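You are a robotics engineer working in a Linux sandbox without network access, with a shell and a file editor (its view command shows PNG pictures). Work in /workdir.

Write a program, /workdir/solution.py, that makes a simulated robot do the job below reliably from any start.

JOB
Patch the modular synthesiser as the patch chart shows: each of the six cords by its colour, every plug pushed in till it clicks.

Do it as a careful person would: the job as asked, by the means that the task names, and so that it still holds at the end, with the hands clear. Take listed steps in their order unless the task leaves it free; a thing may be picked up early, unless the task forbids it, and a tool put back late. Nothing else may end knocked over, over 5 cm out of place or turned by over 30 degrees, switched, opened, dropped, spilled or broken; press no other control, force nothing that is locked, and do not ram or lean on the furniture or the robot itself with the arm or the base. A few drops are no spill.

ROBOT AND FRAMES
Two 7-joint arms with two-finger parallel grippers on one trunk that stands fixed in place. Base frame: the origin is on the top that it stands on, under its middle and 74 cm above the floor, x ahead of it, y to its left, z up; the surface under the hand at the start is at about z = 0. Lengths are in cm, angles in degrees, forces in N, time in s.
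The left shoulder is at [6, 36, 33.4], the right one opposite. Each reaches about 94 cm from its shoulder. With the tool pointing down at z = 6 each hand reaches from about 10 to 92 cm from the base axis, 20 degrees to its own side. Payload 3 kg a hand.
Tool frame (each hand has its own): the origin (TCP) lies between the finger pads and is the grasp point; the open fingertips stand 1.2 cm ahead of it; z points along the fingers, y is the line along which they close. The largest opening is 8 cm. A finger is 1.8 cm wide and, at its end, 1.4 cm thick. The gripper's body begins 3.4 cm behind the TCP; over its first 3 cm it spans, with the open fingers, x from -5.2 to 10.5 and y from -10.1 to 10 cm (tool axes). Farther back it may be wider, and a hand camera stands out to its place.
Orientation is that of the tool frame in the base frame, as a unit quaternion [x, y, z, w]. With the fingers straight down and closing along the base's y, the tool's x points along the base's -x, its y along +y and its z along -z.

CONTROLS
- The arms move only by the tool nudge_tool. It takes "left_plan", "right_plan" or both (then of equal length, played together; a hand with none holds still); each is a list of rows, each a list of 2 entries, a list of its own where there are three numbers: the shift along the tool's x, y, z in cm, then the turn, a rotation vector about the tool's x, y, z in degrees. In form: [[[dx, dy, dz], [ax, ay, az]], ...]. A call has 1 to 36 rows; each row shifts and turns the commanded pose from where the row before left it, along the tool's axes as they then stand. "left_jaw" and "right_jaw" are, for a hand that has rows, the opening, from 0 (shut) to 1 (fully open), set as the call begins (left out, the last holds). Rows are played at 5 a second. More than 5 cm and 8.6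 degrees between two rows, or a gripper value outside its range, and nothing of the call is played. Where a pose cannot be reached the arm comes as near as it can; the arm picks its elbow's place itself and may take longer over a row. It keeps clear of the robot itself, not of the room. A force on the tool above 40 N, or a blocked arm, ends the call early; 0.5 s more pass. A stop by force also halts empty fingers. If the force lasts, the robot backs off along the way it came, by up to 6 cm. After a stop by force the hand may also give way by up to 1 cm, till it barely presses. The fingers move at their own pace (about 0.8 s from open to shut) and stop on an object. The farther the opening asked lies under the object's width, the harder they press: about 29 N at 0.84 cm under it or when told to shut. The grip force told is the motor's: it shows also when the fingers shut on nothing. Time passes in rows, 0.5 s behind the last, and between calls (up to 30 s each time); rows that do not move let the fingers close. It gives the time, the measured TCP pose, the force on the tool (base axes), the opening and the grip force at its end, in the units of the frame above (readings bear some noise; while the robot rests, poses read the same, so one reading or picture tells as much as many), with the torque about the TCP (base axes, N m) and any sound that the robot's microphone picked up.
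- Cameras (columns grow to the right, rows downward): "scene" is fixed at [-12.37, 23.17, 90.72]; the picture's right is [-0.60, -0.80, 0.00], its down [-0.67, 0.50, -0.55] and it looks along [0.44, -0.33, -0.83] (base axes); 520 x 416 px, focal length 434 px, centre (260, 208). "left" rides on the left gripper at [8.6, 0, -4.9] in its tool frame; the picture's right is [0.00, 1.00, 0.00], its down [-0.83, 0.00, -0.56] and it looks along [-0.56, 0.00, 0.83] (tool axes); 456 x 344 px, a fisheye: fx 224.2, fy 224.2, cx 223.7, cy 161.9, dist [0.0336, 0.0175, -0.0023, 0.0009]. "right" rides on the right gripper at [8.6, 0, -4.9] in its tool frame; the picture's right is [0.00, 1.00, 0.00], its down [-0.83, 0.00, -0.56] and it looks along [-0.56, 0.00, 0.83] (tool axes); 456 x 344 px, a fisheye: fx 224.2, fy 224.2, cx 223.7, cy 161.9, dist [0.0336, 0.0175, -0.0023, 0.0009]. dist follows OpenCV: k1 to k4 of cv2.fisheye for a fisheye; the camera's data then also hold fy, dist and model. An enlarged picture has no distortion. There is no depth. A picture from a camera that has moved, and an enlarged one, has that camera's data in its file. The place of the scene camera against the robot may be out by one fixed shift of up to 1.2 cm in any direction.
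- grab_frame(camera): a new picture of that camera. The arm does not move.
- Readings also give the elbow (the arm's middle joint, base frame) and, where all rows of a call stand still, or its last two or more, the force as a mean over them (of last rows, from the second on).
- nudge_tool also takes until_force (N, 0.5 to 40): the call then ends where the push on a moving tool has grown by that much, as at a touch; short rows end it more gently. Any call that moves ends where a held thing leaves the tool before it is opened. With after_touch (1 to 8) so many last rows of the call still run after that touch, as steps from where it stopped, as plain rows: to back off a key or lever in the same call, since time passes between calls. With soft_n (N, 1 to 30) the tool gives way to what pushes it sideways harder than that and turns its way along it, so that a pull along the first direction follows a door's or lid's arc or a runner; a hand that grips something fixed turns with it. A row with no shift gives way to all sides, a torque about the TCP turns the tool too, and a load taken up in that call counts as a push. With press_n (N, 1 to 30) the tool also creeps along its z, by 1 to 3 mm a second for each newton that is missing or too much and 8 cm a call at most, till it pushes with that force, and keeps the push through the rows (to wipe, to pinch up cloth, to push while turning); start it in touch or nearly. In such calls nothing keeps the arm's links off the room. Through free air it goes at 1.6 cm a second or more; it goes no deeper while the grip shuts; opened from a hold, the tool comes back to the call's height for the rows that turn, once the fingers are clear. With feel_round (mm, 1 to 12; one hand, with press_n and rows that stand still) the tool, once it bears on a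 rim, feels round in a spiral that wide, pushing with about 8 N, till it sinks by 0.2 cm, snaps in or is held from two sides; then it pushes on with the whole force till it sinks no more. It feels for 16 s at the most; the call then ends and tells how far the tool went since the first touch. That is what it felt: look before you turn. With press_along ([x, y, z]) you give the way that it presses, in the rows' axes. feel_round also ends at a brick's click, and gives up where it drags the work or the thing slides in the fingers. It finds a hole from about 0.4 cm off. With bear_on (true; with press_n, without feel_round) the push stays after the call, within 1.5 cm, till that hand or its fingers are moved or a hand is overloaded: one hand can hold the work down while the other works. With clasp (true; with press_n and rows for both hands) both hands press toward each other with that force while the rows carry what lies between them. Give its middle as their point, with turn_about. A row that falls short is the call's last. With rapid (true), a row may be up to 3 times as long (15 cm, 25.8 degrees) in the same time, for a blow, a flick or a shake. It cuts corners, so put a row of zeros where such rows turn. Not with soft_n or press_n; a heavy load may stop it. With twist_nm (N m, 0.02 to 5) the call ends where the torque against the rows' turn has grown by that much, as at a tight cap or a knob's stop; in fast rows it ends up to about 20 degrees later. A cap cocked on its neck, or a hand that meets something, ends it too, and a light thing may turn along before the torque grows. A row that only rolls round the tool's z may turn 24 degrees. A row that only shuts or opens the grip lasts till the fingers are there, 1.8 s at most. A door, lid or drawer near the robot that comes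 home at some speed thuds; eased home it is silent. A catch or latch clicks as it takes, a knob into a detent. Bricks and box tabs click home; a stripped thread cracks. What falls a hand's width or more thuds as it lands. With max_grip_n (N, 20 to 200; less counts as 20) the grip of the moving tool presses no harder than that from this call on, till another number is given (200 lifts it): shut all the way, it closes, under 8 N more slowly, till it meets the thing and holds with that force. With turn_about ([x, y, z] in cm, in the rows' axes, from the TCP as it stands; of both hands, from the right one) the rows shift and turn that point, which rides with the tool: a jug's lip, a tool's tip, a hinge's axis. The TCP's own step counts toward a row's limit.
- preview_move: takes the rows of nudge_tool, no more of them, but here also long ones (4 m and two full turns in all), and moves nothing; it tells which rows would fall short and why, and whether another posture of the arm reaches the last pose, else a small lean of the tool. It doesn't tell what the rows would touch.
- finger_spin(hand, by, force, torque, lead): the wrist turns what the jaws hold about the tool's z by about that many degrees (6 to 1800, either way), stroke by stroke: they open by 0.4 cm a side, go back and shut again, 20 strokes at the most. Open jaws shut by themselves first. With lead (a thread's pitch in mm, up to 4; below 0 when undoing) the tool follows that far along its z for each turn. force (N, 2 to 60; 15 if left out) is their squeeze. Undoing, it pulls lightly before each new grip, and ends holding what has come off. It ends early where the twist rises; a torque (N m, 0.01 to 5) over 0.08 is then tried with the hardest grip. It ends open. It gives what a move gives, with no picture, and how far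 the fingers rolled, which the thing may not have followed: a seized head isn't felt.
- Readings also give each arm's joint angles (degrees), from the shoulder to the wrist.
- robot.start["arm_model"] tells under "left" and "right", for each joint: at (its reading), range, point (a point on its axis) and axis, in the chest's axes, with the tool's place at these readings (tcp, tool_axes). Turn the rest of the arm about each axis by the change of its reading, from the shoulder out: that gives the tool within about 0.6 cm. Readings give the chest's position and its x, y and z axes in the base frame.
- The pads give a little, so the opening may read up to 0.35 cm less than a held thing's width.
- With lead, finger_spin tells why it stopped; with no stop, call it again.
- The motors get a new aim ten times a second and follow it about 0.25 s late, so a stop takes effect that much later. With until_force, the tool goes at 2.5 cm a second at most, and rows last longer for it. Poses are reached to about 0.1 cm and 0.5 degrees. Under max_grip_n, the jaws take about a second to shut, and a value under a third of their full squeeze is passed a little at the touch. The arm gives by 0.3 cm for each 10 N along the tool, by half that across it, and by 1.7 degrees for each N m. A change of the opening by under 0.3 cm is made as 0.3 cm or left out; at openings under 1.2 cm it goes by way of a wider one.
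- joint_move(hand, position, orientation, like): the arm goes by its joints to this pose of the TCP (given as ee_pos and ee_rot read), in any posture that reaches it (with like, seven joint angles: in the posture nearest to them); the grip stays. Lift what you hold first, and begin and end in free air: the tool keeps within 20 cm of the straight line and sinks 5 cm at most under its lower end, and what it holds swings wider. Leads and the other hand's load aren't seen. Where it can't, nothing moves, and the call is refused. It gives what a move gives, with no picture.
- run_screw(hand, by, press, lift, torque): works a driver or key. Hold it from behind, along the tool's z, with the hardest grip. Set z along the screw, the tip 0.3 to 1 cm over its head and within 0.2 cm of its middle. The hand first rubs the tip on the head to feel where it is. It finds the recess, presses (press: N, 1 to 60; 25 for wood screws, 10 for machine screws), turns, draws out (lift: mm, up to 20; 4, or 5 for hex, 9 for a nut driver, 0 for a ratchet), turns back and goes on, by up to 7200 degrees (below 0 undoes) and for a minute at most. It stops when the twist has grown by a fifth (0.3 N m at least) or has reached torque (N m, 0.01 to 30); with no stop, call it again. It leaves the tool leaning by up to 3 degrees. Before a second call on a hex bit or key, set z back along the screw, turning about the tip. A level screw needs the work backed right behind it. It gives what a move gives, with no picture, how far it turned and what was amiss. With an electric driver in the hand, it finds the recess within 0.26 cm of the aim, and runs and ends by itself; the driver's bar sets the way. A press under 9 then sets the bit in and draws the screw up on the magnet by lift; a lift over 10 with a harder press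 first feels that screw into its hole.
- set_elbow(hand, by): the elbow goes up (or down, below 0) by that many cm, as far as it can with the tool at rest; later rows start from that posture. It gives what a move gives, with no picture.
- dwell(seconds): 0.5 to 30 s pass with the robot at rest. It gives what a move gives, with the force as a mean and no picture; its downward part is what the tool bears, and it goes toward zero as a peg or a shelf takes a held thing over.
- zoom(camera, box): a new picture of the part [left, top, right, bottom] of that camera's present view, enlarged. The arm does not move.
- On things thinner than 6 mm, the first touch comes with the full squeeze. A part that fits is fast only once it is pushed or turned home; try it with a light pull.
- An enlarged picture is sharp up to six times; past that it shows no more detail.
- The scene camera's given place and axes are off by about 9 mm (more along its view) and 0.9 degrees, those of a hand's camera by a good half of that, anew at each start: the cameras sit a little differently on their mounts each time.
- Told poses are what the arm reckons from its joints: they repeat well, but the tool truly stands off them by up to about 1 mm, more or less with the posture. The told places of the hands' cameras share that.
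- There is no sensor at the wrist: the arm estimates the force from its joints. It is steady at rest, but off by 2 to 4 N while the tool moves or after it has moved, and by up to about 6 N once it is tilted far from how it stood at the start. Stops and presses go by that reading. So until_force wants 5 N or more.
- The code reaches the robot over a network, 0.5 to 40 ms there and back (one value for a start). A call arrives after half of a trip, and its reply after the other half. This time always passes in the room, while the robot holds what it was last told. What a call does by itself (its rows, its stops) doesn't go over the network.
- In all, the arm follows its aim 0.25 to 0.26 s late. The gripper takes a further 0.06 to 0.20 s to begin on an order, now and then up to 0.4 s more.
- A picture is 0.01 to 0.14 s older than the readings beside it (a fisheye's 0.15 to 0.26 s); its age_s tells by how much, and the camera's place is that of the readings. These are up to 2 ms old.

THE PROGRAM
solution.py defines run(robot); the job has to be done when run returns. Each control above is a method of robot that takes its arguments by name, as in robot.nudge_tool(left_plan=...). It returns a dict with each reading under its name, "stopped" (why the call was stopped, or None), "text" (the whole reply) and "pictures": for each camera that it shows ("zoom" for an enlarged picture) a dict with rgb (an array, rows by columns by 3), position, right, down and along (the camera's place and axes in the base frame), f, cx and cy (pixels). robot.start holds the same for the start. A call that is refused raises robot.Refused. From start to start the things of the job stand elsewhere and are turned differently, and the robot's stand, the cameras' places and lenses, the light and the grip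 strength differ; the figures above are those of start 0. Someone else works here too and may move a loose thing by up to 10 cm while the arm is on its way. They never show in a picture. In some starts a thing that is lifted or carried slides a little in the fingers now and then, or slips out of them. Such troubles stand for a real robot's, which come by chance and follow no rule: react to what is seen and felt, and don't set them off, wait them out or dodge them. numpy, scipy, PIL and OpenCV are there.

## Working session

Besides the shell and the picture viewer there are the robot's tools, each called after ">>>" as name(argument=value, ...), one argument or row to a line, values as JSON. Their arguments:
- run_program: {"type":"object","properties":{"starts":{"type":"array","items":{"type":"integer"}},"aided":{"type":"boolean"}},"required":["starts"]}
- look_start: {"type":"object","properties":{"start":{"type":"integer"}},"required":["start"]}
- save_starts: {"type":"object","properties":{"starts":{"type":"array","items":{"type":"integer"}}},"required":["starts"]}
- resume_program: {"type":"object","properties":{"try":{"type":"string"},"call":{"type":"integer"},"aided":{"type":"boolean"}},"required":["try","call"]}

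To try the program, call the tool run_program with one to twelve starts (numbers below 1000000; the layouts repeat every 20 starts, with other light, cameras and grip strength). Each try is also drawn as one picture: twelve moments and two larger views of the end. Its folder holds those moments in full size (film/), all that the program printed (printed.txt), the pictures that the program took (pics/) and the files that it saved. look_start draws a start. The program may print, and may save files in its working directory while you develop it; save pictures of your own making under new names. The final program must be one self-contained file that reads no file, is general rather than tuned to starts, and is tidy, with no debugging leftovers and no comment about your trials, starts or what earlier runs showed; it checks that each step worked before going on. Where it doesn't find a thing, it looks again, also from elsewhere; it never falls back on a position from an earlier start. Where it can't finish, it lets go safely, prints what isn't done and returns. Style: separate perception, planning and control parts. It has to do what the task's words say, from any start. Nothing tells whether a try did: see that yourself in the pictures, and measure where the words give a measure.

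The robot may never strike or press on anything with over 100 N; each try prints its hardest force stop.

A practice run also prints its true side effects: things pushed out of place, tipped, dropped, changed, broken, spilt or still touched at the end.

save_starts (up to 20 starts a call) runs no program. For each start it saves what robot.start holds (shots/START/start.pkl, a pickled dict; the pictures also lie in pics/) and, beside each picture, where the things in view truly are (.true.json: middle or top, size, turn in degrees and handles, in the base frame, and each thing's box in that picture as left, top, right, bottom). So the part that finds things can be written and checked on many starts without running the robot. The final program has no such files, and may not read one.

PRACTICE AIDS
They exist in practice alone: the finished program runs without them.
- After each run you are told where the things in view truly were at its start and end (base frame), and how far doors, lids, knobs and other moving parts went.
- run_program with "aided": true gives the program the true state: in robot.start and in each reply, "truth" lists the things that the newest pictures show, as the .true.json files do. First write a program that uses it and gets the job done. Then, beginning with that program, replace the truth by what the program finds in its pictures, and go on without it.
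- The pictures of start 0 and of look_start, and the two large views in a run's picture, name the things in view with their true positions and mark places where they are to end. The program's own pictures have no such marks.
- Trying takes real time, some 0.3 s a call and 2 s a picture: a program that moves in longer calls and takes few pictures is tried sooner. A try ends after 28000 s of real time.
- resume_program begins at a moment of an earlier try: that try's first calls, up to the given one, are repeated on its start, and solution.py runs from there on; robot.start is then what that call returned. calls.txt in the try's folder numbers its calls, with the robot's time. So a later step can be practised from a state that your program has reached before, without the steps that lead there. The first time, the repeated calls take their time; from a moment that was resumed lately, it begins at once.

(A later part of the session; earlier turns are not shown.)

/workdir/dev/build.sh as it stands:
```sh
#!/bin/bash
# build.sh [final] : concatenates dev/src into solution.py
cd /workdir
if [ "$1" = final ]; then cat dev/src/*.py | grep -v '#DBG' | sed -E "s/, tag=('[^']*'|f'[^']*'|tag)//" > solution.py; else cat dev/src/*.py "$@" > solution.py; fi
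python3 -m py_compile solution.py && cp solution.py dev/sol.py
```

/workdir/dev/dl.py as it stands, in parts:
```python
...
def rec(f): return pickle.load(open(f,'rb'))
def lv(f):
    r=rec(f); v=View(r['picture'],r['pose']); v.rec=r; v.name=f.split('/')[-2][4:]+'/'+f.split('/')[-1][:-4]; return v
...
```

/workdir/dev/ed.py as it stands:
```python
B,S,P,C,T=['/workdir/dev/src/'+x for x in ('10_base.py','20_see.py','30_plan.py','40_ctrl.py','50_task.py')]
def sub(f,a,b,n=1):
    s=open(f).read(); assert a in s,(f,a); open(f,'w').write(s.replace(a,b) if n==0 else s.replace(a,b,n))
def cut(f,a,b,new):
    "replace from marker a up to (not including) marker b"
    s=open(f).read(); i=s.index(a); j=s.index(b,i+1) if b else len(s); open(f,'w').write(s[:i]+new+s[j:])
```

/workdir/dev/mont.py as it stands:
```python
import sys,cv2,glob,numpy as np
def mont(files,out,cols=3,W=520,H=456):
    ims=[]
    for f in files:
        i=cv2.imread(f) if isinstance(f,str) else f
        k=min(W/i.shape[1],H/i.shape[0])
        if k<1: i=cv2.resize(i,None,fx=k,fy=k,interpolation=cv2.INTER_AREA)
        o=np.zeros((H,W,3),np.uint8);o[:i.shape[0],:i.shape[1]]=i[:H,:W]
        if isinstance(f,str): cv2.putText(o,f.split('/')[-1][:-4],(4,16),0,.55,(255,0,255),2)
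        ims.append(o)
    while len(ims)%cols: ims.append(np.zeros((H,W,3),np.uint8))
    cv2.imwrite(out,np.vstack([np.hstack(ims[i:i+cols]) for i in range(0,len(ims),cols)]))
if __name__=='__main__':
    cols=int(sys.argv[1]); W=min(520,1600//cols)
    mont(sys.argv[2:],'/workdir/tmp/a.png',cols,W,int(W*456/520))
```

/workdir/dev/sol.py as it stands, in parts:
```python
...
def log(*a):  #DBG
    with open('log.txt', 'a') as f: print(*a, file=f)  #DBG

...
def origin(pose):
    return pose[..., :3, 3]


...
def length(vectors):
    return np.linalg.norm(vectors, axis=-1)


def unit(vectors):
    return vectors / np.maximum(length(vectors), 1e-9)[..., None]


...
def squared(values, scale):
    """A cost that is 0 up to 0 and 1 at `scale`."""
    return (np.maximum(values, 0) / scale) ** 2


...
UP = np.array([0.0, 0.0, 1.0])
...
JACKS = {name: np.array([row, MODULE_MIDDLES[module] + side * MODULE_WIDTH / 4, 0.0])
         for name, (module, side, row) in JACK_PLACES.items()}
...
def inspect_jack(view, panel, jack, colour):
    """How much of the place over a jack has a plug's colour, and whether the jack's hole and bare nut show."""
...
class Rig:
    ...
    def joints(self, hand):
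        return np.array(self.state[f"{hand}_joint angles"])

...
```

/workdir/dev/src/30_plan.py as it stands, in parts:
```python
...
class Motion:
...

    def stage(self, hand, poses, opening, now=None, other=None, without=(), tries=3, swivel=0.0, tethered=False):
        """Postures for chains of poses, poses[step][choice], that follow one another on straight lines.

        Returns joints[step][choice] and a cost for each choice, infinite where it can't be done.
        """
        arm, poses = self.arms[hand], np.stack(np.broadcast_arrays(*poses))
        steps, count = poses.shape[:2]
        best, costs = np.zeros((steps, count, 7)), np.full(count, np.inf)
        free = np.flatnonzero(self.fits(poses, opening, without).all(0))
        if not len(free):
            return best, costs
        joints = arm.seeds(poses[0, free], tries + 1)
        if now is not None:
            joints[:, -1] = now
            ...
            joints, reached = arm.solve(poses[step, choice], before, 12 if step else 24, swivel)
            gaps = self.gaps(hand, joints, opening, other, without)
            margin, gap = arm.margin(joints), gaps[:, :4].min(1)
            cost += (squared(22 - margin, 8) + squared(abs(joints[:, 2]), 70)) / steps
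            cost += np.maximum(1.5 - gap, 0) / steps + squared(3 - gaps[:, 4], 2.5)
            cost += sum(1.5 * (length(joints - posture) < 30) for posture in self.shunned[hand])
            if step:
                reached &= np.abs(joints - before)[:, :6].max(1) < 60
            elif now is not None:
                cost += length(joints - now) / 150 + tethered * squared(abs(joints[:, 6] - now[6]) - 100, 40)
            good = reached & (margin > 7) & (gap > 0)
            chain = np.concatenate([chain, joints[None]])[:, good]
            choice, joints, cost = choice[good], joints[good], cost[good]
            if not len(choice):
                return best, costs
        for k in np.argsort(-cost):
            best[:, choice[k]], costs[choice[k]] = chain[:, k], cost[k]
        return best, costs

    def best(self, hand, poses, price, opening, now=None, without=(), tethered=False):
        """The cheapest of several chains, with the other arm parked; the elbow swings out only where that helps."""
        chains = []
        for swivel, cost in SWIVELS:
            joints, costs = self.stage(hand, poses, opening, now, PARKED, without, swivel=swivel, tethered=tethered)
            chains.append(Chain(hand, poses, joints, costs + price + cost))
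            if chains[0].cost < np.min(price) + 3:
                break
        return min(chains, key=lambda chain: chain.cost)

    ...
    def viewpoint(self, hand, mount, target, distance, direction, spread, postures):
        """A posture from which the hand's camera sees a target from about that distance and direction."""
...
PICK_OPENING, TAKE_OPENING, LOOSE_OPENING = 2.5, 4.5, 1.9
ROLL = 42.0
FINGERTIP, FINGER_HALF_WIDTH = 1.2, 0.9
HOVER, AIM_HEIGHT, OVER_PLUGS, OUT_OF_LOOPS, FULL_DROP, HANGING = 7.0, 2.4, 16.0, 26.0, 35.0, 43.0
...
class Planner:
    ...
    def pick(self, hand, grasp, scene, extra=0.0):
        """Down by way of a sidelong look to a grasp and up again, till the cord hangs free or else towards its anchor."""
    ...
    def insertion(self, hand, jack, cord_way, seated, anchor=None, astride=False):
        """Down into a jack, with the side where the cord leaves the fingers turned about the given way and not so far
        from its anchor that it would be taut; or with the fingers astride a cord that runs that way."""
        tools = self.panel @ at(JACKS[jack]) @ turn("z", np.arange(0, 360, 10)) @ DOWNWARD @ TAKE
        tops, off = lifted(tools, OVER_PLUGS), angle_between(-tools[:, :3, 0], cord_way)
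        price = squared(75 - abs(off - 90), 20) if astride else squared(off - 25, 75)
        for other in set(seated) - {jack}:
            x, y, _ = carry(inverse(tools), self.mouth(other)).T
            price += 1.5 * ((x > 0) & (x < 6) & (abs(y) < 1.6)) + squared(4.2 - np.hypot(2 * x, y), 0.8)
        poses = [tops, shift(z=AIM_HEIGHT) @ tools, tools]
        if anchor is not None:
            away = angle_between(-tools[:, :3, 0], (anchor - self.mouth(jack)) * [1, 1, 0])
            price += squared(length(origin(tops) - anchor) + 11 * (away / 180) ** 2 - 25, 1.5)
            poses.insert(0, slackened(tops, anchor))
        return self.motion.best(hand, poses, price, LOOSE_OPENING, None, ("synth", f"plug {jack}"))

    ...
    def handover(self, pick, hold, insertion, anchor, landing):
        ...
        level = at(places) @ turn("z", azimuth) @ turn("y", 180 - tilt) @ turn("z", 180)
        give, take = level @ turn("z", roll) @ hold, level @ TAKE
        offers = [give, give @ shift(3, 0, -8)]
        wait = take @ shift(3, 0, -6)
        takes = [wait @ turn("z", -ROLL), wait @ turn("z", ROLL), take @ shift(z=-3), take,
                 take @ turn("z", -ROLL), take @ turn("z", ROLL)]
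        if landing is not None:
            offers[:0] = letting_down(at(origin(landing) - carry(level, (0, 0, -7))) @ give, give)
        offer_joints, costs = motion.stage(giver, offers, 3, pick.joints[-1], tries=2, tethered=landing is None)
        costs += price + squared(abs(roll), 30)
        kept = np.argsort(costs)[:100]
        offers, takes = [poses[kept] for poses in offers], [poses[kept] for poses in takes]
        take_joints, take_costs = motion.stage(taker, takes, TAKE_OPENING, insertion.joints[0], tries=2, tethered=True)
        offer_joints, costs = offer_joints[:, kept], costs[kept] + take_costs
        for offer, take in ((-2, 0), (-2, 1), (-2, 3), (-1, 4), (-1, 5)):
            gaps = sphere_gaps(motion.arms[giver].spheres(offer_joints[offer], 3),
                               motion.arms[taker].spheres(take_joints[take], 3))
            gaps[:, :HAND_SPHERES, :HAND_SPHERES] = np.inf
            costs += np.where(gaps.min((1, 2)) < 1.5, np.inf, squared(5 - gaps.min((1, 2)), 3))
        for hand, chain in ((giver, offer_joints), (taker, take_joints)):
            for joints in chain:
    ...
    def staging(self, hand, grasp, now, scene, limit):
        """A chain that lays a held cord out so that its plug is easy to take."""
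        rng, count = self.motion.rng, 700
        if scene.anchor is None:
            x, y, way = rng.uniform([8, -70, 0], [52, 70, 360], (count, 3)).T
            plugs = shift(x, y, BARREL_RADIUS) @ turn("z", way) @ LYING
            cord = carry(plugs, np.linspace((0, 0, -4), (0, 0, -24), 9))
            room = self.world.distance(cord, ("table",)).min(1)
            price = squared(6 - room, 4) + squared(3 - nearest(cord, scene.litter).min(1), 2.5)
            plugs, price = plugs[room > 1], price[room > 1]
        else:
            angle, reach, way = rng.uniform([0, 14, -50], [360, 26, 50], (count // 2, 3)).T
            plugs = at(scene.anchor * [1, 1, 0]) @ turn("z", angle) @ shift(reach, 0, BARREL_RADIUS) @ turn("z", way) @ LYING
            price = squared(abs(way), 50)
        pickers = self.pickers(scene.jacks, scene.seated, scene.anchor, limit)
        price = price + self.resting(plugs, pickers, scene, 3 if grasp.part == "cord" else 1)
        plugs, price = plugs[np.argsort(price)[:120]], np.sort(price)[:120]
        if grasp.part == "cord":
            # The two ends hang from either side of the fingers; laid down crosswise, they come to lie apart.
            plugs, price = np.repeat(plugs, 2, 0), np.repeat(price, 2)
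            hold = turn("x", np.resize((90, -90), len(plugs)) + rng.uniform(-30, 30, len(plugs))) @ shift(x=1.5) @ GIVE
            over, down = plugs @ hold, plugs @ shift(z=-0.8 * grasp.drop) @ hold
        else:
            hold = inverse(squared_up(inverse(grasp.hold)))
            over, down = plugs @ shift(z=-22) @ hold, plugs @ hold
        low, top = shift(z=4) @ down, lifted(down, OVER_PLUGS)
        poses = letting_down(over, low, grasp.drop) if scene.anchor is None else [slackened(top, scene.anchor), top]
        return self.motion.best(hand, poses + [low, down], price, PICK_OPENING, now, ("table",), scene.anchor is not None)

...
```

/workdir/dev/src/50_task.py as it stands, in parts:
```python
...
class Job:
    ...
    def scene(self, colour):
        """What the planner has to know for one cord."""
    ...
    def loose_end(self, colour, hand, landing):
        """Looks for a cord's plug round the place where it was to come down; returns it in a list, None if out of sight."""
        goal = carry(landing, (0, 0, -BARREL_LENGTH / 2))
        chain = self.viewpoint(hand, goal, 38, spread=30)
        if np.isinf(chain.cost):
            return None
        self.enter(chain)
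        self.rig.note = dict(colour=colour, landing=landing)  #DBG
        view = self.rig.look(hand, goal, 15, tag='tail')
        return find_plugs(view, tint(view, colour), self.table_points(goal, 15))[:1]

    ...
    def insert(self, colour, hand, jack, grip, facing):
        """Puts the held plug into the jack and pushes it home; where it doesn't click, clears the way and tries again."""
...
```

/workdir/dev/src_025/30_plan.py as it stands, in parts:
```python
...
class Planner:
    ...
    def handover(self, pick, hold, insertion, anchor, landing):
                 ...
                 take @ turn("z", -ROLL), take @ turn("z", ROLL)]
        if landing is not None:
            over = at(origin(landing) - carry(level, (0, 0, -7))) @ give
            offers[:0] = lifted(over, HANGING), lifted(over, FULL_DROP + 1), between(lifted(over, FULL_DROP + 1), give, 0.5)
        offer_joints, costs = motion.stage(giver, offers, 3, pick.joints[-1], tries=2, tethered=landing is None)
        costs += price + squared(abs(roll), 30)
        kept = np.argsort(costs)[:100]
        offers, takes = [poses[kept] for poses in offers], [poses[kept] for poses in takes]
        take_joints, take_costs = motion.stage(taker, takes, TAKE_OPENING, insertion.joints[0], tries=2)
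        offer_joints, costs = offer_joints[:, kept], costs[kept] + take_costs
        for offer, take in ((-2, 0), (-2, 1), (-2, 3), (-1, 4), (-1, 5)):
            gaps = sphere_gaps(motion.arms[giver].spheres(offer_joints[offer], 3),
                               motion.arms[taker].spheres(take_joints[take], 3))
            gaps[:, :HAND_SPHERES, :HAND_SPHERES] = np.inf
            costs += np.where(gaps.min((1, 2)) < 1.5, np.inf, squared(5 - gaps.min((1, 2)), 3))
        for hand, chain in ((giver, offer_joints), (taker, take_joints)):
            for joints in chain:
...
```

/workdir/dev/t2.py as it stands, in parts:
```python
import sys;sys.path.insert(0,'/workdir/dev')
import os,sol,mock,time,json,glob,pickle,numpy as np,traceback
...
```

```bash
cd /workdir/dev; cat > /tmp/e3.py <<'EOF'
import sys; sys.path.insert(0,'/workdir/dev')
from ed import *
sub(T,'''        chain = self.viewpoint(hand, goal, 38, spread=30)
        if np.isinf(chain.cost):
            return None
''','''        side = unit(self.motion.arms[hand].shoulder - goal)
        chain = min((self.viewpoint(hand, goal, distance, UP + lean * side, 30) for distance, lean in ((38, 0), (48, 0.5), (60, 1))),
                    key=lambda chain: chain.cost + squared(length(origin(chain.poses[0]) - goal) - 35, 20))
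        log('   tail view', round(chain.cost, 1), goal, origin(chain.poses[0]))  #DBG
        if np.isinf(chain.cost):
            return None
''')
EOF
python3 /tmp/e3.py && cd .. && dev/build.sh && cd tmp/m && (SC=3 python3 ../../dev/t2.py 1 1 6 10 > a.txt 2>&1 & SC=3 python3 ../../dev/t2.py 1 18 19 0 > b.txt 2>&1; wait; grep -h "tail view\|will do\|RELAY\|sim \|Error" a.txt b.txt | cut -c1-220)
```

```text
   tail view 0.8 [ 38.57 -46.92   0.6 ] [ 34.76 -13.48  41.  ]
   will do? 9.0 6.4 reach 25.5
   tail view 1.2 [ 38.4  -46.56   0.6 ] [ 45.2  -26.96  35.6 ]
   will do? 14.9 10.9 reach 16.5
   tail view 0.6 [50.94  6.95  0.6 ] [56.76  9.31 30.8 ]
   will do? 0.6 0.1 reach 25.8
   tail view 0.5 [47.15  3.54  0.6 ] [47.94 11.02 40.59]
   will do? 3.7 1.1 reach 27.9
   tail view 0.4 [29.65 15.27  0.6 ] [29.06 26.21 39.79]
   will do? 0.0 0.0 reach 22.9
   tail view 1.5 [ 36.53 -50.56   0.6 ] [ 37.15 -25.99  33.03]
   will do? 7.4 4.6 reach 25.1
1 -16.0 (rc0:6) r1/0/12 (rb1:5) r2/0/5 | (rb0:2) r0/1/13 (rs1:6) (rb0:6) (rb0:5) r7/1/10 | (rc1:4) r0/0/3 r1/0/3 | (rb0:4) r2/0/5 r1/0/4 | (rb1:1) r1/0/4 r1/2/24 | r4/5/18 (rb0:5) r3/0/7 | [] sim 1446 cpu 50
   tail view 1.3 [ 44.65 -36.02   0.6 ] [ 48.8  -13.69  34.39]
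   will do? inf 5.9 reach 24.6
RELAY green [-2.53 -4.26  0.  ] 121.5
   tail view 1.2 [ 44.65 -36.02   0.6 ] [ 48.59 -13.04  33.98]
   will do? 10.6 5.9 reach 26.4
   tail view 1.0 [ 46.4  -34.56   0.6 ] [ 42.23 -12.5   34.57]
   will do? inf 13.5 reach 23.4
RELAY orange [-2.43 -3.25  0.  ] 423.9
   tail view 1.0 [ 46.4  -34.56   0.6 ] [ 45.39 -13.49  35.43]
   will do? 3.6 13.5 reach 23.8
   tail view 0.8 [51.37 17.92  0.6 ] [46.89 -2.35 35.6 ]
   will do? 0.0 0.0 reach 25.6
   tail view 0.3 [49.23 17.73  0.6 ] [43.63 23.29 40.54]
   will do? inf 0.0 reach 20.1
RELAY yellow [2.58 2.03 0.  ] 875.2
   tail view 0.5 [49.23 17.73  0.6 ] [53.71 19.61 31.08]
   will do? 0.2 0.0 reach 23.2
   tail view 0.4 [35.71 26.17  0.6 ] [43.77 25.53 30.39]
   will do? 12.8 0.0 reach 29.0
RELAY blue [-3.05 -3.1   0.  ] 1099.9
   tail view 0.5 [35.71 26.17  0.6 ] [42.05 28.29 30.74]
   will do? 0.0 0.0 reach 25.0
   tail view 0.9 [ 40.69 -37.37   0.6 ] [44.46 -7.84 43.97]
   will do? 7.4 1.9 reach 25.8
RELAY purple [-3.32  2.17  0.  ] 1289.7
   tail view 1.5 [ 40.69 -37.37   0.6 ] [ 42.7  -10.21  30.87]
   will do? 2.3 1.9 reach 22.0
6 -5.0 (rc1:8) R r2/0/11 (rb1:6) (rb0:3) r2/0/4 | (lb0:2) R r1/0/11 r2/0/4 | (rb0:6) l4/0/6 r1/2/5 | (rb0:4) R r1/2/5 r1/0/3 | (rb0:1) R r0/0/3 r1/0/4 | R r2/0/5 r2/0/4 | [] sim 1445 cpu 49
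   tail view 1.1 [ 48.78 -41.89   0.6 ] [ 52.59 -21.43  35.59]
   will do? 7.6 2.8 reach 23.9
RELAY green [2.65 1.74 0.  ] 132.7
   tail view 1.1 [ 48.78 -41.89   0.6 ] [ 51.21 -20.26  35.  ]
   will do? 5.0 2.8 reach 23.9
   tail view 0.9 [ 34.46 -56.98   0.6 ] [ 37.31 -26.02  43.03]
   will do? 1.1 0.8 reach 26.6
   tail view 0.4 [38.97 18.29  0.6 ] [36.93 17.23 41.25]
   will do? 1.3 0.4 reach 20.3
   tail view 0.3 [37.34 20.4   0.6 ] [34.01 29.87 40.05]
   will do? 0.0 0.0 reach 21.0
   tail view 0.3 [33.71 16.33  0.6 ] [34.28 23.78 40.62]
   will do? 0.8 0.2 reach 21.1
   tail view 1.0 [ 42.05 -52.78   0.6 ] [ 32.96 -19.12  39.99]
   will do? 0.1 0.0 reach 29.3
10 -16.0 (lb1:2) R r1/0/8 r2/0/4 | (rb0:2) r0/0/6 r2/0/4 | (lb2:2) r1/0/4 r3/0/5 | r2/0/3 r1/0/3 | (lb1:1) r1/0/3 r1/0/3 | r2/0/4 r1/0/2 | [] sim 1265 cpu 37
   tail view 0.8 [ 48.42 -28.13   0.6 ] [ 50.7  -15.83  39.35]
   will do? 0.4 0.2 reach 25.4
   tail view 1.0 [ 49.51 -27.09   0.6 ] [ 53.4  -14.6   39.16]
   will do? inf 0.7 reach 16.4
RELAY orange [ 2.66 -4.83  0.  ] 345.7
   tail view 0.9 [ 49.51 -27.09   0.6 ] [45.6  -6.43 35.47]
   will do? 7.2 0.7 reach 20.0
RELAY orange [ 3.19 -5.8   0.  ] 367.5
   tail view 1.0 [ 49.51 -27.09   0.6 ] [ 54.4  -14.33  38.96]
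   will do? 0.1 0.7 reach 20.8
   tail view 0.4 [48.16 16.65  0.6 ] [45.78 19.58 41.14]
   will do? 13.7 0.1 reach 29.9
RELAY red [-3.87 -6.8   0.  ] 598.4
   tail view 0.5 [48.16 16.65  0.6 ] [46.33 26.11 40.16]
   will do? 0.0 0.1 reach 22.7
   tail view 0.3 [34.07 28.71  0.6 ] [32.23 35.76 40.66]
   will do? 1.1 0.0 reach 20.8
   tail view 0.3 [35.08 26.43  0.6 ] [31.2  35.94 40.  ]
   will do? 0.0 0.0 reach 27.6
   tail view 1.2 [ 35.57 -36.48   0.6 ] [34.72  3.26 35.07]
   will do? 0.0 0.0 reach 17.0
18 -5.0 (rc0:9) r3/0/6 r2/0/4 | (lb0:3) R R r1/0/4 r1/0/3 | (rb1:5) R r1/0/4 l1/0/2 | (rs0:3) r1/2/5 r2/0/5 | r2/0/4 r1/0/3 | r2/0/5 l2/0/4 | [] sim 1304 cpu 36
   tail view 0.7 [ 44.01 -36.58   0.6 ] [ 35.87 -10.24  45.38]
   will do? 8.7 5.8 reach 23.9
   tail view 1.1 [ 48.52 -32.33   0.6 ] [ 54.57 -18.94  38.55]
   will do? 1.3 7.4 reach 21.3
   tail view 0.3 [37.   28.48  0.6 ] [30.57 35.09 40.23]
   will do? 0.5 0.0 reach 17.2
   tail view 0.5 [34.21 27.91  0.6 ] [38.35 27.32 31.16]
   will do? 0.2 0.0 reach 19.4
   tail view 0.4 [35.22 25.63  0.6 ] [40.21 28.47 30.9 ]
   will do? 4.6 0.0 reach 22.6
RELAY blue [-0.82  1.55  0.  ] 961.9
   tail view 0.3 [35.22 25.63  0.6 ] [32.63 29.67 41.01]
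   will do? 0.5 0.0 reach 23.7
   tail view 0.6 [ 39.98 -37.91   0.6 ] [ 36.73 -10.74  45.51]
   will do? 2.6 1.9 reach 21.5
19 -6.0 (rc0:9) r1/0/9 (rs0:2) r1/0/3 | (ls0:2) r1/0/11 r1/0/3 | (rb2:3) r1/2/4 r2/0/4 | (rs0:5) r1/2/5 r2/0/5 | R r2/0/3 r2/0/4 | r2/0/5 r3/0/4 | [] sim 1293 cpu 39
   tail view 1.2 [ 45.7  -38.69   0.6 ] [ 39.82 -15.19  33.31]
   will do? 0.3 0.3 reach 24.5
   tail view 1.2 [ 44.79 -33.82   0.6 ] [ 51.45 -17.85  37.44]
   will do? 1.6 1.9 reach 18.7
   tail view 0.4 [34.91 21.53  0.6 ] [29.73 26.81 40.63]
   will do? 4.6 0.0 reach 25.2
   tail view 0.5 [34.23 16.66  0.6 ] [37.56 16.52 31.27]
   will do? 0.1 0.0 reach 17.6
   tail view 0.5 [28.37 16.85  0.6 ] [37.19 17.35 30.16]
   will do? 12.8 0.1 reach 23.1
RELAY blue [5.58 0.53 0.  ] 933.9
   tail view 0.5 [28.37 16.85  0.6 ] [26.27 30.47 38.9 ]
   will do? 0.2 0.1 reach 23.7
   tail view 1.2 [ 35.93 -52.27   0.6 ] [ 39.75 -29.16  33.89]
   will do? 1.6 1.2 reach 24.1
0 -16.0 (rc0:5) r1/0/6 r1/0/4 | (rb0:2) r2/0/7 r1/0/5 | (rb0:4) r1/0/3 r4/0/6 | (rb0:2) r1/0/2 r1/0/4 | R r2/0/4 r2/0/5 | r1/1/7 r2/0/6 | [] sim 1267 cpu 36
```

```bash
cd /workdir/tmp/m; awk '/^1 -16/{exit} {print}' a.txt | grep -v "^   plug\|real" | cut -c1-200 | tail -75
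```

```text
   plan right pick inf crowd 0.0 lean 0.0 limit 4.0
   plan left pick inf crowd 0.0 lean 0.0 limit 4.0
   restage right barrel0 35 [25.01  8.85] [-0.06 -0.2  -0.98] costs 0.4 1.2 3.6 [46.11  3.94] [30.97 19.9 ] 6.0
RESTAGE yellow 795.5
   plan right pick 2.1 crowd 0.0 lean 8.0 limit 5.5
     try KEYS GATE landing 0.6 [29.07 18.82] insertion 0.1 handover 16.8 [25.57  4.75 21.52] [-0.91 -0.4  -0.15]
     try KEYS GATE landing 1.1 [25.01 16.81] insertion 0.1 handover 17.8 [17.87 -0.14 21.91] [-0.57 -0.82 -0.05]
     try KEYS GATE landing 1.4 [28.04 16.  ] insertion 0.1 handover 17.3 [25.21  1.86 21.21] [-0.44 -0.89 -0.14]
     try KEYS GATE landing 1.4 [25.53 19.77] insertion 0.1 handover 18.7 [24.84 -0.27 21.15] [-0.42 -0.9  -0.14]
     try KEYS GATE landing 1.5 [30.09 21.64] insertion 0.1 handover 16.6 [26.87  8.04 22.29] [-0.95 -0.3  -0.11]
     try KEYS GATE landing 1.9 [48.47  3.78] insertion 0.0 handover 1.3 [33.49  2.58 21.63] [-0.82 -0.4  -0.4 ]
   plan left pick 14.0 crowd 0.0 lean 8.0 limit 5.5
PLAN yellow 5.3 right KEYS GATE 842.2 (array([48.47,  3.78,  0.6 ]), np.float64(10.0))
   tail view 0.5 [47.15  3.54  0.6 ] [47.94 11.02 40.59]
  tail yellow planned [48.47  3.78  0.6 ] 10.0 (array([[49.36,  3.86,  0.6 ]]), array([21.])) 
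   will do? 3.7 1.1 reach 27.9
  measured yellow right change [-0.  0.  0.] [ 0. -0.  0.] 1.0 
  measured yellow left change [0. 0. 0.] [0. 0. 0.] 1.0 
  measured yellow left change [0. 0. 0.] [0. 0. 0.] 1.0 
   plan right pick 1.5 crowd 0.0 lean 0.0 limit 4.0
     try ENVELOPE GATE landing 0  insertion 0.0 handover inf [23.4   4.36 23.67] [ 0.79 -0.07 -0.61]
     try ENVELOPE GATE landing 0  insertion 0.0 handover 2.4 [26.91 -6.33 21.72] [-0.18 -0.93 -0.3 ]
PLAN yellow 3.9 right ENVELOPE GATE 930.7 
  measured yellow right change [0. 0. 0.] [0. 0. 0.] 1.0 
  measured yellow left change [0. 0. 0.] [0. 0. 0.] 1.0 
  measured yellow left change [0. 0. 0.] [0. 0. 0.] 1.0 
   plan right pick inf crowd 0.0 lean 0.0 limit 4.0
   plan left pick inf crowd 0.0 lean 0.0 limit 4.0
   restage right barrel30 35 [43.31  5.76] [-0. -0. -1.] costs 1.2 0.7 1.3 [67.67 -1.53] [46.67  5.03] 6.0
RESTAGE blue 1010.6
   plan right pick 0.6 crowd 0.0 lean 0.0 limit 5.5
     try OSCILLATOR TRIANGLE landing 2.0 [30.11 16.54] insertion 0.1 handover 1.0 [26.3   5.73 24.86] [-0.85 -0.5  -0.16]
   plan left pick 0.8 crowd 0.0 lean 0.0 limit 5.5
PLAN blue 3.8 right OSCILLATOR TRIANGLE 1054.3 (array([30.11, 16.54,  0.6 ]), np.float64(70.0))
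   tail view 0.4 [29.65 15.27  0.6 ] [29.06 26.21 39.79]
  tail blue planned [30.11 16.54  0.6 ] 70.0 (array([[27.9 , 16.05,  0.6 ]]), array([60.])) 
   will do? 0.0 0.0 reach 22.9
  measured blue right change [0. 0. 0.] [0. 0. 0.] 1.0 
  measured blue left change [0. 0. 0.] [0. 0. 0.] 1.0 
  measured blue left change [0. 0. 0.] [0. 0. 0.] 1.0 
   plan right pick 1.3 crowd 0.0 lean 0.0 limit 4.0
     try FILTER INPUT landing 0  insertion 1.6 handover 22.0 [28.07  2.   23.85] [-0.62 -0.78 -0.08]
     try FILTER INPUT landing 0  insertion 1.6 handover 21.6 [27.9   1.91 22.56] [-0.52 -0.82 -0.24]
     try FILTER INPUT landing 0  insertion 1.6 handover 21.8 [21.87  1.37 23.56] [-0.49 -0.87 -0.06]
PLAN blue 24.5 right FILTER INPUT 1140.3 
  measured blue right change [0. 0. 0.] [0. 0. 0.] 1.0 
  measured blue left change [0. 0. 0.] [0. 0. 0.] 1.0 
  measured blue left change [0. 0. 0.] [0. 0. 0.] 1.0 
   plan right pick 3.5 crowd 0.0 lean 8.0 limit 4.0
     try AMPLIFIER LEVEL landing 3.7 [ 33.97 -54.  ] insertion 4.5 handover 7.2 [ 33.11 -37.64  25.95] [-0.38 -0.9  -0.22]
     try AMPLIFIER LEVEL landing 3.9 [ 31.2  -58.58] insertion 4.2 handover 8.1 [ 31.72 -42.1   26.76] [ 0.11 -0.96 -0.26]
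     try AMPLIFIER LEVEL landing 5.3 [ 37.4 -51.6] insertion 4.8 handover 4.8 [ 29.59 -37.5   26.42] [-0.18 -0.94 -0.29]
     try AMPLIFIER LEVEL landing 5.5 [ 35.47 -56.6 ] insertion 4.5 handover 7.8 [ 30.78 -36.56  23.37] [-0.18 -0.97 -0.17]
     try AMPLIFIER LEVEL landing 7.3 [ 35.47 -49.3 ] insertion 4.8 handover 3.7 [ 31.69 -32.67  21.38] [-0.65 -0.76 -0.04]
     try AMPLIFIER LEVEL landing 7.8 [ 32.47 -51.4 ] insertion 4.5 handover 7.5 [ 30.03 -34.25  26.84] [ 0.12 -0.92 -0.37]
     try AMPLIFIER LEVEL landing 8.4 [ 26.14 -56.85] insertion 3.9 handover 7.7 [ 30.46 -40.73  24.06] [-0.55 -0.81 -0.22]
     try AMPLIFIER LEVEL landing 8.4 [ 26.66 -59.8 ] insertion 3.9 handover 8.2 [ 29.83 -40.86  23.14] [-0.79 -0.61 -0.04]
PLAN purple 18.5 right AMPLIFIER LEVEL 1225.9 (array([ 37.4, -51.6,   0.6]), np.float64(-50.0))
   tail view 1.5 [ 36.53 -50.56   0.6 ] [ 37.15 -25.99  33.03]
  tail purple planned [ 37.4 -51.6   0.6] -50.0 (array([[ 39.19, -51.48,   0.6 ]]), array([-56.])) 
   will do? 7.4 4.6 reach 25.1
  measured purple right change [0. 0. 0.] [0. 0. 0.] 1.0 
  measured purple left change [-0.  0.  0.] [0. 0. 0.] 1.0 
  measured purple left change [-0.  0.  0.] [0. 0. 0.] 1.0 
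   plan right pick inf crowd 0.0 lean 0.0 limit 4.0
   restage right barrel0 35 [ 39.19 -51.48] [-0.  0. -1.] costs 0.3 1.8 inf [ 28.89 -45.38] [ 34.3  -54.89] 6.0
   restage right barrel0 35 [ 39.19 -51.48] [-0.15  0.23 -0.96] costs 0.5 0.6 4.6 [ 32.44 -42.51] [ 34.05 -43.94] 6.0
RESTAGE purple 1323.7
   plan right pick 3.0 crowd 0.0 lean -10.0 limit 5.5
     try ENVELOPE OUT landing 0  insertion 0.0 handover 3.9 [ 28.95 -23.18  25.6 ] [-0.03 -1.   -0.09]
PLAN purple 6.9 right ENVELOPE OUT 1353.5 
  measured purple right change [-0.  0.  0.] [ 0. -0.  0.] 1.0 
  measured purple left change [0. 0. 0.] [0. 0. 0.] 1.0 
  measured purple left change [0. 0. 0.] [0. 0. 0.] 1.0 
CHECK {'FILTER SWEEP': 1.0, 'WOBBLE SINE': 1.0, 'AMPLIFIER INPUT': 1.0, 'FILTER OUT': 1.0, 'KEYS PITCH': 1.0, 'OSCILLATOR PITCH': 1.0, 'KEYS GATE': 1.0, 'ENVELOPE GATE': 1.0, 'OSCILLATOR TRIANGLE': 1.
```

```bash
cd /workdir/dev; cat t24.py; python3 t24.py 024 025 2>&1 | tail -40 | cut -c1-200
```

```text
# winding of the cord round the taker, and where tails end
from dl import *
import re
st=pickle.load(open('/workdir/shots/0/start.pkl','rb')); mo=Motion(st); rows=[]
num=r'-?\d+\.?\d*(?:e-?\d+)?'
def arr(s): return np.array(re.findall(num,s),float)
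for d in sorted(sum((glob.glob('/workdir/runs/%s_*'%r) for r in sys.argv[1:]),[])):
    L=open(d+'/log.txt').read().split('\n'); panel=None; seated={}; kinked={}
    for i,l in enumerate(L):
        if l.startswith('RESTAGE'): kinked[l.split()[1]]=kinked.get(l.split()[1],'')+'r'
        if l.startswith('UNPLUG'): kinked[l.split()[1]]=kinked.get(l.split()[1],'')+'U'
        if not l.startswith('PLAN'): continue
        s=l.split(); colour,giver=s[1],s[3]; taker=OTHER[giver]; landing=arr(l[l.index('(array'):].replace('float64',''))if '(array' in l else None
        qs=[];j=i+1; state=0; res=None
        while j<len(L) and not L[j].startswith(('PLAN','MISHAP','RESTAGE','UNPLUG')):
            m=L[j]
            if m.startswith('  held'): state=1
            if 'shot' in m and 'aim' in m and state==1: state=2
            if state==1 and m.startswith('   t=') and m.split()[2]==taker and 'dwell' not in m: qs.append(arr(m[m.index(' q ['):].split(']')[0]))
            if 'RESULT' in m and 'True' in m: state=3
            if state==3 and 'known' in m:
                k=eval(m[m.index('{'):])[colour][0]; res=k[0] if k else None; break
            j+=1
        if state<2 and not (state==1 and len(qs)>1): continue
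        path=np.concatenate([np.linspace(a,b,20) for a,b in zip(qs,qs[1:])]); T=mo.arms[taker].forward(path)[0]
        if landing is None: tgt=seated.get(colour)
        else: tgt=landing[:3]; seated[colour]=origin(T[-1])*[1,1,0]+[0,0,8.8]
        if tgt is None: continue
        way=unit(unit(tgt-origin(T))); loc=np.einsum('nij,ni->nj',T[:,:3,:3],way)
        ang=np.degrees(np.unwrap(np.arctan2(loc[:,1],-loc[:,0])))
        # pure twist about the tool's z
        tw=np.sum([rotation_vector(inverse(a)@b)[2] for a,b in zip(T,T[1:])])
        out_=[d.split('/')[-1],colour,kinked.get(colour,''),round(ang[0]),round(ang[-1]),round(tw),round(length(origin(T)-tgt).max(),1)]
        if landing is not None and state==3:
            if res is None: out_+=['lost']
            else:
                h=np.radians(landing[3]); e=np.array(res[0])-landing[:2]; out_+=[round(e@[np.cos(h),np.sin(h)],1),round(e@[-np.sin(h),np.cos(h)],1),round((res[1]-landing[3]+180)%360-180)]
        rows.append((landing is None,state,out_))
first=[r[2] for r in rows if not r[0] and r[1]==3]
print(len(first),'firsts; far off:')
for r in first:
    if r[-1]=='lost' or np.hypot(r[-3],r[-2])>7: print(*r)
ok=np.array([r[3:] for r in first if r[-1]!='lost'],float)
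for a,b in ((0,45),(45,90),(90,135),(135,200),(200,500)):
    m=(abs(ok[:,1])>=a)&(abs(ok[:,1])<b)
    if m.any(): print('end angle',a,b,m.sum(),'along',ok[m,4].mean().round(1),ok[m,4].std().round(1),'side',ok[m,5].std().round(1))
for a,b in ((0,22),(22,25),(25,27),(27,29),(29,40)):
    m=(ok[:,3]>=a)&(ok[:,3]<b)
    if m.any(): print('max dist',a,b,m.sum(),'along',ok[m,4].mean().round(1),ok[m,4].std().round(1),'side',ok[m,5].std().round(1))
sec=[r for r in rows if r[0]]
print(len(sec),'seconds; wound:')
for r in sec:
    if abs(r[2][4])>150 or r[1]<2: print(r[1],*r[2])
024_start74 red rUr 20 -9 -147 31.2 -7.0 0.7 30
024_start74 yellow rrrrrrrUr 27 29 -85 30.6 -9.4 -2.3 -103
024_start74 yellow rrrrrrrUrU 38 39 -76 31.1 -9.6 -1.9 88
024_start74 yellow rrrrrrrUrUU 10 31 -103 30.8 lost
024_start74 yellow rrrrrrrUrUUUU 14 28 -104 31.1 -7.8 4.1 30
024_start78 red r 14 18 -12 26.8 1.2 9.8 58
025_start81 purple rrU -31 71 179 32.2 lost
025_start81 purple rrUUrr -17 59 167 31.0 -11.4 4.3 -42
025_start86 green r 5 -2 134 29.5 lost
025_start86 purple  -33 -39 45 28.9 -9.8 2.4 -70
025_start86 purple U -27 51 158 28.0 -9.4 7.5 125
025_start93 blue r 14 51 19 28.5 1.7 -11.8 -20
025_start98 red r 7 21 7 26.1 -6.2 -4.9 -55
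025_start99 red r 14 41 22 28.5 -12.6 4.7 100
025_start99 blue  2 31 30 28.5 -0.6 -13.3 -48
end angle 0 45 117 along -2.3 2.9 side 2.9
end angle 45 90 31 along -0.5 3.3 side 3.2
end angle 90 135 5 along -3.4 2.5 side 3.5
end angle 200 500 16 along -0.9 1.4 side 1.9
max dist 22 25 3 along -1.3 2.2 side 3.0
max dist 25 27 27 along -0.2 2.2 side 3.2
max dist 27 29 85 along -1.5 2.9 side 3.2
max dist 29 40 54 along -3.5 2.7 side 2.3
146 seconds; wound:
3 024_start60 yellow  20 -227 76 17.7
3 024_start61 orange r 22 173 -13 14.8
3 024_start63 orange r 25 -186 94 14.6
3 024_start64 red rrrrU -11 255 -61 18.1
3 024_start66 orange rrUrrrrU 10 -220 -168 18.0
3 024_start69 red  -23 -293 1 16.5
3 024_start69 purple U 49 276 97 21.7
3 024_start71 orange rr -11 176 101 18.3
1 025_start81 purple r 8 -177 -158 23.5
3 025_start85 red  -13 -288 -4 17.7
3 025_start86 red rr 1 287 123 16.2
3 025_start90 green rrr 6 153 107 17.5
3 025_start90 yellow r 4 -266 27 16.8
2 025_start90 red rU -24 -268 -190 17.8
3 025_start94 yellow rr -30 -273 -90 18.0
3 025_start98 purple  67 259 80 22.1
```

```bash
cd /workdir/dev; sed -e 's/^first=.*/for h in HANDS:\n    Z=np.array([z[1:] for z in Q if z[0]==h]); print(h,len(Z),np.percentile(Z[:,0],[0,5,25,50,75,95,100]),np.percentile(Z[:,1],[0,5,25,50,75,95,100])); print(Z[abs(Z[:,0]-Z[:,1])>130].round().astype(int).tolist())\nsys.exit()/' -e 's/^        rows.append/        Q.append((taker,qs[0][6],qs[-1][6],ang[-1],tw,landing is None)); rows.append/' -e 's/rows=\[\]/rows=[];Q=[]/' t24.py > t27.py; python3 t27.py 024 025
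```

```text
left 281 [-128.   17.   28.   36.   44.   55.   68.] [-190. -149.    6.   47.   79.   99.  108.]
[[26, -182, 319, 250, 0], [52, -95, 121, 209, 0], [23, -182, 330, 279, 0], [26, -117, 21, 212, 0], [38, -118, 29, 192, 0], [24, -181, 330, 289, 0], [25, -188, 351, 301, 0], [49, -97, 112, 224, 0], [25, -181, 350, 277, 0], [23, -188, 328, 294, 0], [43, -97, 111, 221, 0], [22, -127, 360, 241, 0], [24, -190, 330, 277, 0], [55, -98, 113, 226, 0], [46, -187, 259, 310, 0], [55, -97, 112, 220, 0], [25, -149, 309, 236, 0], [28, -185, 331, 292, 0], [30, -181, 350, 299, 0], [23, -181, 349, 274, 0], [26, -185, 340, 300, 0], [30, -186, 331, 291, 0]]
right 39 [18.  23.9 32.5 44.  54.5 63.2 65. ] [-186.   -45.5   20.    46.    60.5   88.6  100. ]
[[23, -186, -322, -238, 0], [33, -185, -320, -287, 0]]
```

```bash
cd /workdir/dev; cat > /tmp/e4.py <<'EOF'
import sys; sys.path.insert(0,'/workdir/dev')
from ed import *
sub(P,"tries=3, swivel=0.0, tethered=False):","tries=3, swivel=0.0, wrist=None):")
sub(P,'''        Returns joints[step][choice] and a cost for each choice, infinite where it can't be done.
''','''        Returns joints[step][choice] and a cost for each choice, infinite where it can't be done.
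        `wrist` is an angle of the last joint from which it is not to turn so far that it winds up a cord.
''')
sub(P,'''            elif now is not None:
                cost += length(joints - now) / 150 + tethered * squared(abs(joints[:, 6] - now[6]) - 100, 40)
''','''            else:
                cost += 0 if now is None else length(joints - now) / 150
                cost += 0 if wrist is None else squared(abs(joints[:, 6] - wrist) - 110, 45)
''')
sub(P,"now=None, without=(), tethered=False):","now=None, without=(), wrist=None):")
sub(P,"swivel=swivel, tethered=tethered)","swivel=swivel, wrist=wrist)")
sub(P,"insertion.joints[0], tries=2, tethered=True)","insertion.joints[0], tries=2)")
sub(P,'''        offer_joints, costs = motion.stage(giver, offers, 3, pick.joints[-1], tries=2, tethered=landing is None)
''','''        now = pick.joints[-1]
        offer_joints, costs = motion.stage(giver, offers, 3, now, tries=2, wrist=now[6] if landing is None else None)
''')
sub(P,'''now, ("table",), scene.anchor is not None)''','''now, ("table",), None if scene.anchor is None else now[6])''')
sub(P,'''None, ("synth", f"plug {jack}"))''','''None, ("synth", f"plug {jack}"), None if astride else TAKING_WRIST)''')
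sub(P,"ROLL = 42.0\n","ROLL, TAKING_WRIST = 42.0, 40.0\n")
EOF
python3 /tmp/e4.py && cd .. && dev/build.sh && grep -n tethered dev/src/*.py; cd tmp/m && (SC=3 python3 ../../dev/t2.py 0 1 2 3 4 5 6 7 8 9 10 > a.txt 2>&1 & SC=3 python3 ../../dev/t2.py 0 11 12 13 14 15 16 17 18 19 0 > b.txt 2>&1; wait; cat a.txt b.txt | cut -c1-260)
```

```text
1 -16.0 (rc0:6) r1/0/12 (rb1:5) r2/0/5 | (rb0:2) r0/1/13 (rs1:6) (rb0:6) (rb0:5) r7/1/10 | (rc1:4) r0/0/3 r1/0/3 | (rb0:4) r2/0/4 r2/0/5 | (rb1:1) r1/0/4 r1/2/6 | R R r4/5/17 r2/0/7 | [] sim 1458 cpu 44
2 13.0 (lb0:4) R l1/0/7 l1/0/3 | (lb0:1) l2/1/6 r2/0/4 | (lc0:6) l2/1/7 l3/0/5 | (lb0:3) l1/2/7 (lb0:2) l2/0/4 | (lb1:2) l2/1/8 (lb0:1) l1/0/3 | r2/0/4 l3/0/6 | [] sim 1386 cpu 43
3 -19.0 (rc0:1) R r0/0/5 (rb0:1) r2/0/4 | (rb0:1) r0/0/3 (rb0:1) r2/0/3 | l4/0/7 r2/0/2 | r1/0/3 r2/0/4 | r1/0/3 r1/0/3 | R r2/0/4 r1/0/3 | [] sim 1249 cpu 32
4 -17.0 (rc0:5) r1/0/8 (rb0:1) r1/0/3 | (rb2:1) r0/0/6 r1/0/3 | r2/0/5 r3/0/5 | r2/0/3 r3/0/5 | r2/0/4 r1/0/3 | (rb0:1) R r2/0/6 r1/0/4 | [] sim 1256 cpu 32
5 -18.0 (rc0:2) r0/0/7 r3/0/5 | (rb0:2) r0/0/6 (rb1:2) r2/0/4 | r1/0/3 r2/0/4 | r2/0/3 r1/0/3 | (lb0:1) r1/0/3 r2/0/4 | r2/0/4 r2/0/4 | [] sim 1216 cpu 29
6 -5.0 (rc1:8) r2/0/12 (lb1:3) r1/0/4 | (lb0:2) r1/0/11 r2/0/4 | (rb0:6) r1/0/3 r3/2/6 | (rb0:7) r2/2/6 r1/0/3 | (rb0:3) r1/0/3 r1/0/3 | r2/0/5 r3/0/4 | [] sim 1337 cpu 45
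7 -6.0 (lc0:8) l1/2/4 r1/0/2 | (lb0:4) r1/0/5 (rb0:0) r1/0/3 | (rb2:2) r0/1/4 r3/0/5 | r2/1/4 r1/0/4 | (rb0:6) l1/0/3 r1/0/3 | r2/0/5 r2/0/4 | [] sim 1269 cpu 38
8 -16.0 (rc0:2) R r1/0/3 r1/0/3 | (lb1:8) R r4/0/6 r2/0/4 | (lb2:6) r1/0/4 r4/0/6 | (rc0:2) r1/0/3 r3/0/5 | (lb0:1) r1/0/2 r2/0/4 | R r2/0/4 r1/0/3 | [] sim 1357 cpu 43
9 -16.0 (rc0:3) R r1/0/2 r1/0/3 | (rc0:1) r1/0/3 r1/0/4 | (rb0:3) r2/0/4 r1/0/3 | r2/0/3 r1/0/3 | r2/0/4 r2/0/5 | r2/0/4 r1/0/3 | [] sim 1214 cpu 30
10 -16.0 (lb1:2) R r1/0/8 r2/0/4 | (rb0:2) r0/0/6 r2/0/4 | (lb2:2) r1/0/4 r3/0/4 | r2/0/3 r1/0/3 | (lb1:1) r1/0/3 r1/0/3 | r2/0/4 r1/0/2 | [] sim 1264 cpu 33
11 -12.0 (rc1:3) r0/0/2 r1/0/4 | (ls1:3) r2/0/4 r1/0/3 | (rb2:4) (rb0:6) R r2/0/7 r2/0/3 | R r3/0/6 r1/0/3 | r1/0/2 r2/0/4 | r2/0/5 r1/0/3 | [] sim 1278 cpu 29
12 -20.0 (rc0:5) R r3/0/10 r1/0/4 | (rb0:2) R r1/0/7 r2/0/4 | (ls1:4) R r2/0/4 r1/0/3 | (rc0:2) R r2/0/4 r1/0/3 | r1/0/3 r2/0/4 | r2/1/6 r1/0/3 | [] sim 1341 cpu 34
13 -16.0 (rc0:3) R r2/0/6 r2/0/4 | (rb0:1) r0/0/3 (rb0:4) (rb0:1) r1/0/3 | (lb2:5) R r3/0/7 r3/0/5 | (rc0:1) r0/0/3 r3/0/5 | (rb1:2) r1/0/4 r1/0/4 | (rb1:1) R r1/0/4 r1/0/4 | [] sim 1473 cpu 43
14 12.0 (lb2:5) R l2/0/7 l1/0/3 | (rb0:7) r1/0/5 l2/0/4 | (lc0:5) l0/0/9 l2/0/4 | (rb0:7) R R l2/2/14 l4/0/6 | l2/0/6 l2/1/4 | r2/0/4 l1/0/3 | [] sim 1318 cpu 46
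15 -13.0 (rc0:2) r0/0/8 r3/0/5 | (lc0:8) r2/0/10 r3/0/5 | (rb0:3) r0/0/3 r3/0/5 | r2/0/3 r2/0/3 | (lb0:1) r1/0/2 r2/0/4 | R r2/0/6 r1/0/3 | [] sim 1268 cpu 32
16 -17.0 (rc0:3) r1/0/6 r1/0/3 | (rb0:2) R r0/0/3 (rb0:1) r2/0/4 | (rc0:2) r0/0/3 r1/0/3 | (rc0:1) r1/0/3 r1/0/4 | r2/0/4 r2/0/5 | r2/0/5 r1/0/3 | [] sim 1288 cpu 34
17 -16.0 (rc0:5) R r1/0/4 r1/0/3 | (rb0:2) R r0/0/6 r1/0/3 | (lb2:2) r1/0/2 r1/0/2 | (lb0:3) r1/0/2 r2/0/4 | r1/0/3 r3/0/5 | r2/0/6 r2/0/4 | [] sim 1270 cpu 34
18 -5.0 (rc0:9) r3/0/6 r2/0/4 | (lb0:3) R R r1/0/4 r1/0/3 | (rb1:5) R r1/0/4 l1/0/2 | (rs0:3) r1/2/5 r2/0/5 | r2/0/4 r1/0/3 | r2/0/5 l2/0/4 | [] sim 1304 cpu 36
19 -6.0 (rc0:9) r1/0/9 (rs0:2) r1/0/3 | (ls0:2) r1/0/11 r1/0/3 | (rb2:3) r1/2/4 r2/0/4 | (rs0:5) r1/2/5 r2/0/4 | R r2/0/3 r2/0/4 [nfwftla] (rb0:1) r1/0/3 | r2/0/5 r3/0/4 | [] sim 1324 cpu 43
0 -16.0 (rc0:5) r1/0/6 r1/0/4 | (rb0:2) r2/0/7 r1/0/5 | (rb0:4) r1/0/3 r4/0/6 | (rb0:2) r1/0/2 r1/0/4 | R r2/0/4 r2/0/4 | r1/1/7 r2/0/6 | [] sim 1267 cpu 34
```

```bash
cd /workdir; cat dev/dl.py; cd dev; cat > t28.py <<'EOF'
# inspect_jack on saved check views
from dl import *
sol.log=lambda *a:0
for d in sorted(sum((glob.glob('/workdir/runs/%s_*'%r) for r in sys.argv[1:]),[])):
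    fs=sorted(glob.glob(d+'/v*_check_*.pkl'))[:4]; cov={}; holes=[]; nuts=[]; openh={}
    for f in fs:
        v=lv(f); v.cast=v.rec['cast']; n=v.rec['note']
        for j,c in n['seated'].items():
            a,h=inspect_jack(v,n['panel'],j,c); cov[j]=max(cov.get(j,0),a)
            if h: holes.append((j,round(float(a),2),round(float(inspect_jack.last),2)))
        for j in set(JACKS)-set(n['seated']):
            a,h=inspect_jack(v,n['panel'],j,'purple'); openh[j]=openh.get(j,0)+int(h)
    print(d[-11:],len(fs),'min cover',round(float(min(cov.values())),2),'false holes',holes,'open jacks seen',list(openh.values()))
EOF
python3 t28.py 025 024
```

```text
import sys;sys.path.insert(0,'/workdir/dev')
from sol import *
import sol,glob
from mont import mont
sol.log=print
def rec(f): return pickle.load(open(f,'rb'))
def lv(f):
    r=rec(f); v=View(r['picture'],r['pose']); v.rec=r; v.name=f.split('/')[-2][4:]+'/'+f.split('/')[-1][:-4]; return v
def lvs(pat): return [lv(f) for f in sorted(glob.glob('/workdir/runs/'+pat))]
def u8(a): return np.ascontiguousarray(np.nan_to_num(a).clip(0,255).astype(np.uint8)[...,::-1]) if a.ndim==3 else cv2.cvtColor(np.nan_to_num(a*255).clip(0,255).astype(np.uint8),cv2.COLOR_GRAY2BGR)
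def out(ims,cols,W=None):
    W=W or min(max(i.shape[1] for i in ims),1600//cols); H=max(int(i.shape[0]*min(1,W/i.shape[1])) for i in ims); mont(ims,'/workdir/tmp/a.png',cols,W,H)
def things(v):
    t=v.rec['truth']; return (t['things'] if isinstance(t,dict) else t) or []
def draw_fit(crop=None):
    (placed,pose),traces,good=fit_plug.last; k=0; ims=[]
    for v,(P,F,N,W) in zip(placed,traces):
        o=u8(v.rgb.astype(float)); px=v.project(carry(pose,P)); tip=v.project(carry(pose,[[0,0,1.2],[0,0,0]]))
        z=1
        if crop: 
            c=v.project(carry(pose,[0,0,-1.])); h=crop*v.focal[0]/length(origin(pose)-v.eye); z=200/h
            o=cv2.warpAffine(o,np.array([[z,0,200-z*c[0]],[0,z,200-z*c[1]]]),(400,400),flags=cv2.INTER_CUBIC); px,F,tip=[(a-c)*z+200 for a in (px,F,tip)]
        for a,b in zip(px,F):
            cv2.circle(o,tuple((a*8).astype(int)),10,(255,255,255),-1,cv2.LINE_AA,3); cv2.circle(o,tuple((b*8).astype(int)),8,(0,255,0) if good[k] else (255,0,255),-1,cv2.LINE_AA,3); k+=1
        cv2.circle(o,tuple((tip[0]*8).astype(int)),16,(0,0,255),-1,cv2.LINE_AA,3)
        ims.append(o)
    return ims
024_start60 4 min cover 0.67 false holes [] open jacks seen [2, 3, 3, 1]
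024_start61 4 min cover 0.83 false holes [] open jacks seen [1, 1, 4, 2, 4]
024_start62 4 min cover 0.79 false holes [] open jacks seen [2, 3, 3, 2]
024_start63 4 min cover 0.82 false holes [] open jacks seen [2, 4, 3, 2]
024_start64 4 min cover 0.65 false holes [] open jacks seen [2, 4, 4, 2]
024_start66 4 min cover 0.93 false holes [] open jacks seen [2, 2, 2, 3, 4, 3, 4]
024_start67 4 min cover 0.88 false holes [] open jacks seen [2, 2, 2, 2, 4, 4]
024_start68 4 min cover 0.87 false holes [] open jacks seen [2, 2, 4, 0]
024_start69 4 min cover 0.55 false holes [] open jacks seen [2, 2, 3, 2]
024_start71 4 min cover 0.67 false holes [] open jacks seen [2, 4, 4, 1]
024_start74 4 min cover 0.84 false holes [] open jacks seen [2, 3, 3, 1, 4, 4]
024_start78 4 min cover 0.72 false holes [] open jacks seen [2, 2, 2, 4, 2, 4]
025_start81 4 min cover 0.74 false holes [] open jacks seen [3, 2, 2, 4, 2, 4]
025_start85 4 min cover 0.89 false holes [] open jacks seen [2, 4, 4, 3]
025_start86 4 min cover 0.76 false holes [] open jacks seen [2, 1, 2, 3, 3, 4]
025_start90 4 min cover 0.84 false holes [] open jacks seen [2, 4, 4, 1]
025_start92 4 min cover 0.82 false holes [] open jacks seen [2, 3, 3, 2]
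025_start93 4 min cover 0.75 false holes [] open jacks seen [2, 4, 3, 2]
025_start94 4 min cover 0.83 false holes [] open jacks seen [2, 4, 4, 2]
025_start95 4 min cover 0.82 false holes [] open jacks seen [2, 4, 4, 2]
025_start96 4 min cover 0.74 false holes [] open jacks seen [2, 4, 4, 2]
025_start97 4 min cover 0.86 false holes [] open jacks seen [2, 3, 4, 2]
025_start98 4 min cover 0.8 false holes [] open jacks seen [2, 3, 4, 1]
025_start99 4 min cover 0.52 false holes [] open jacks seen [2, 4, 4, 2]
```

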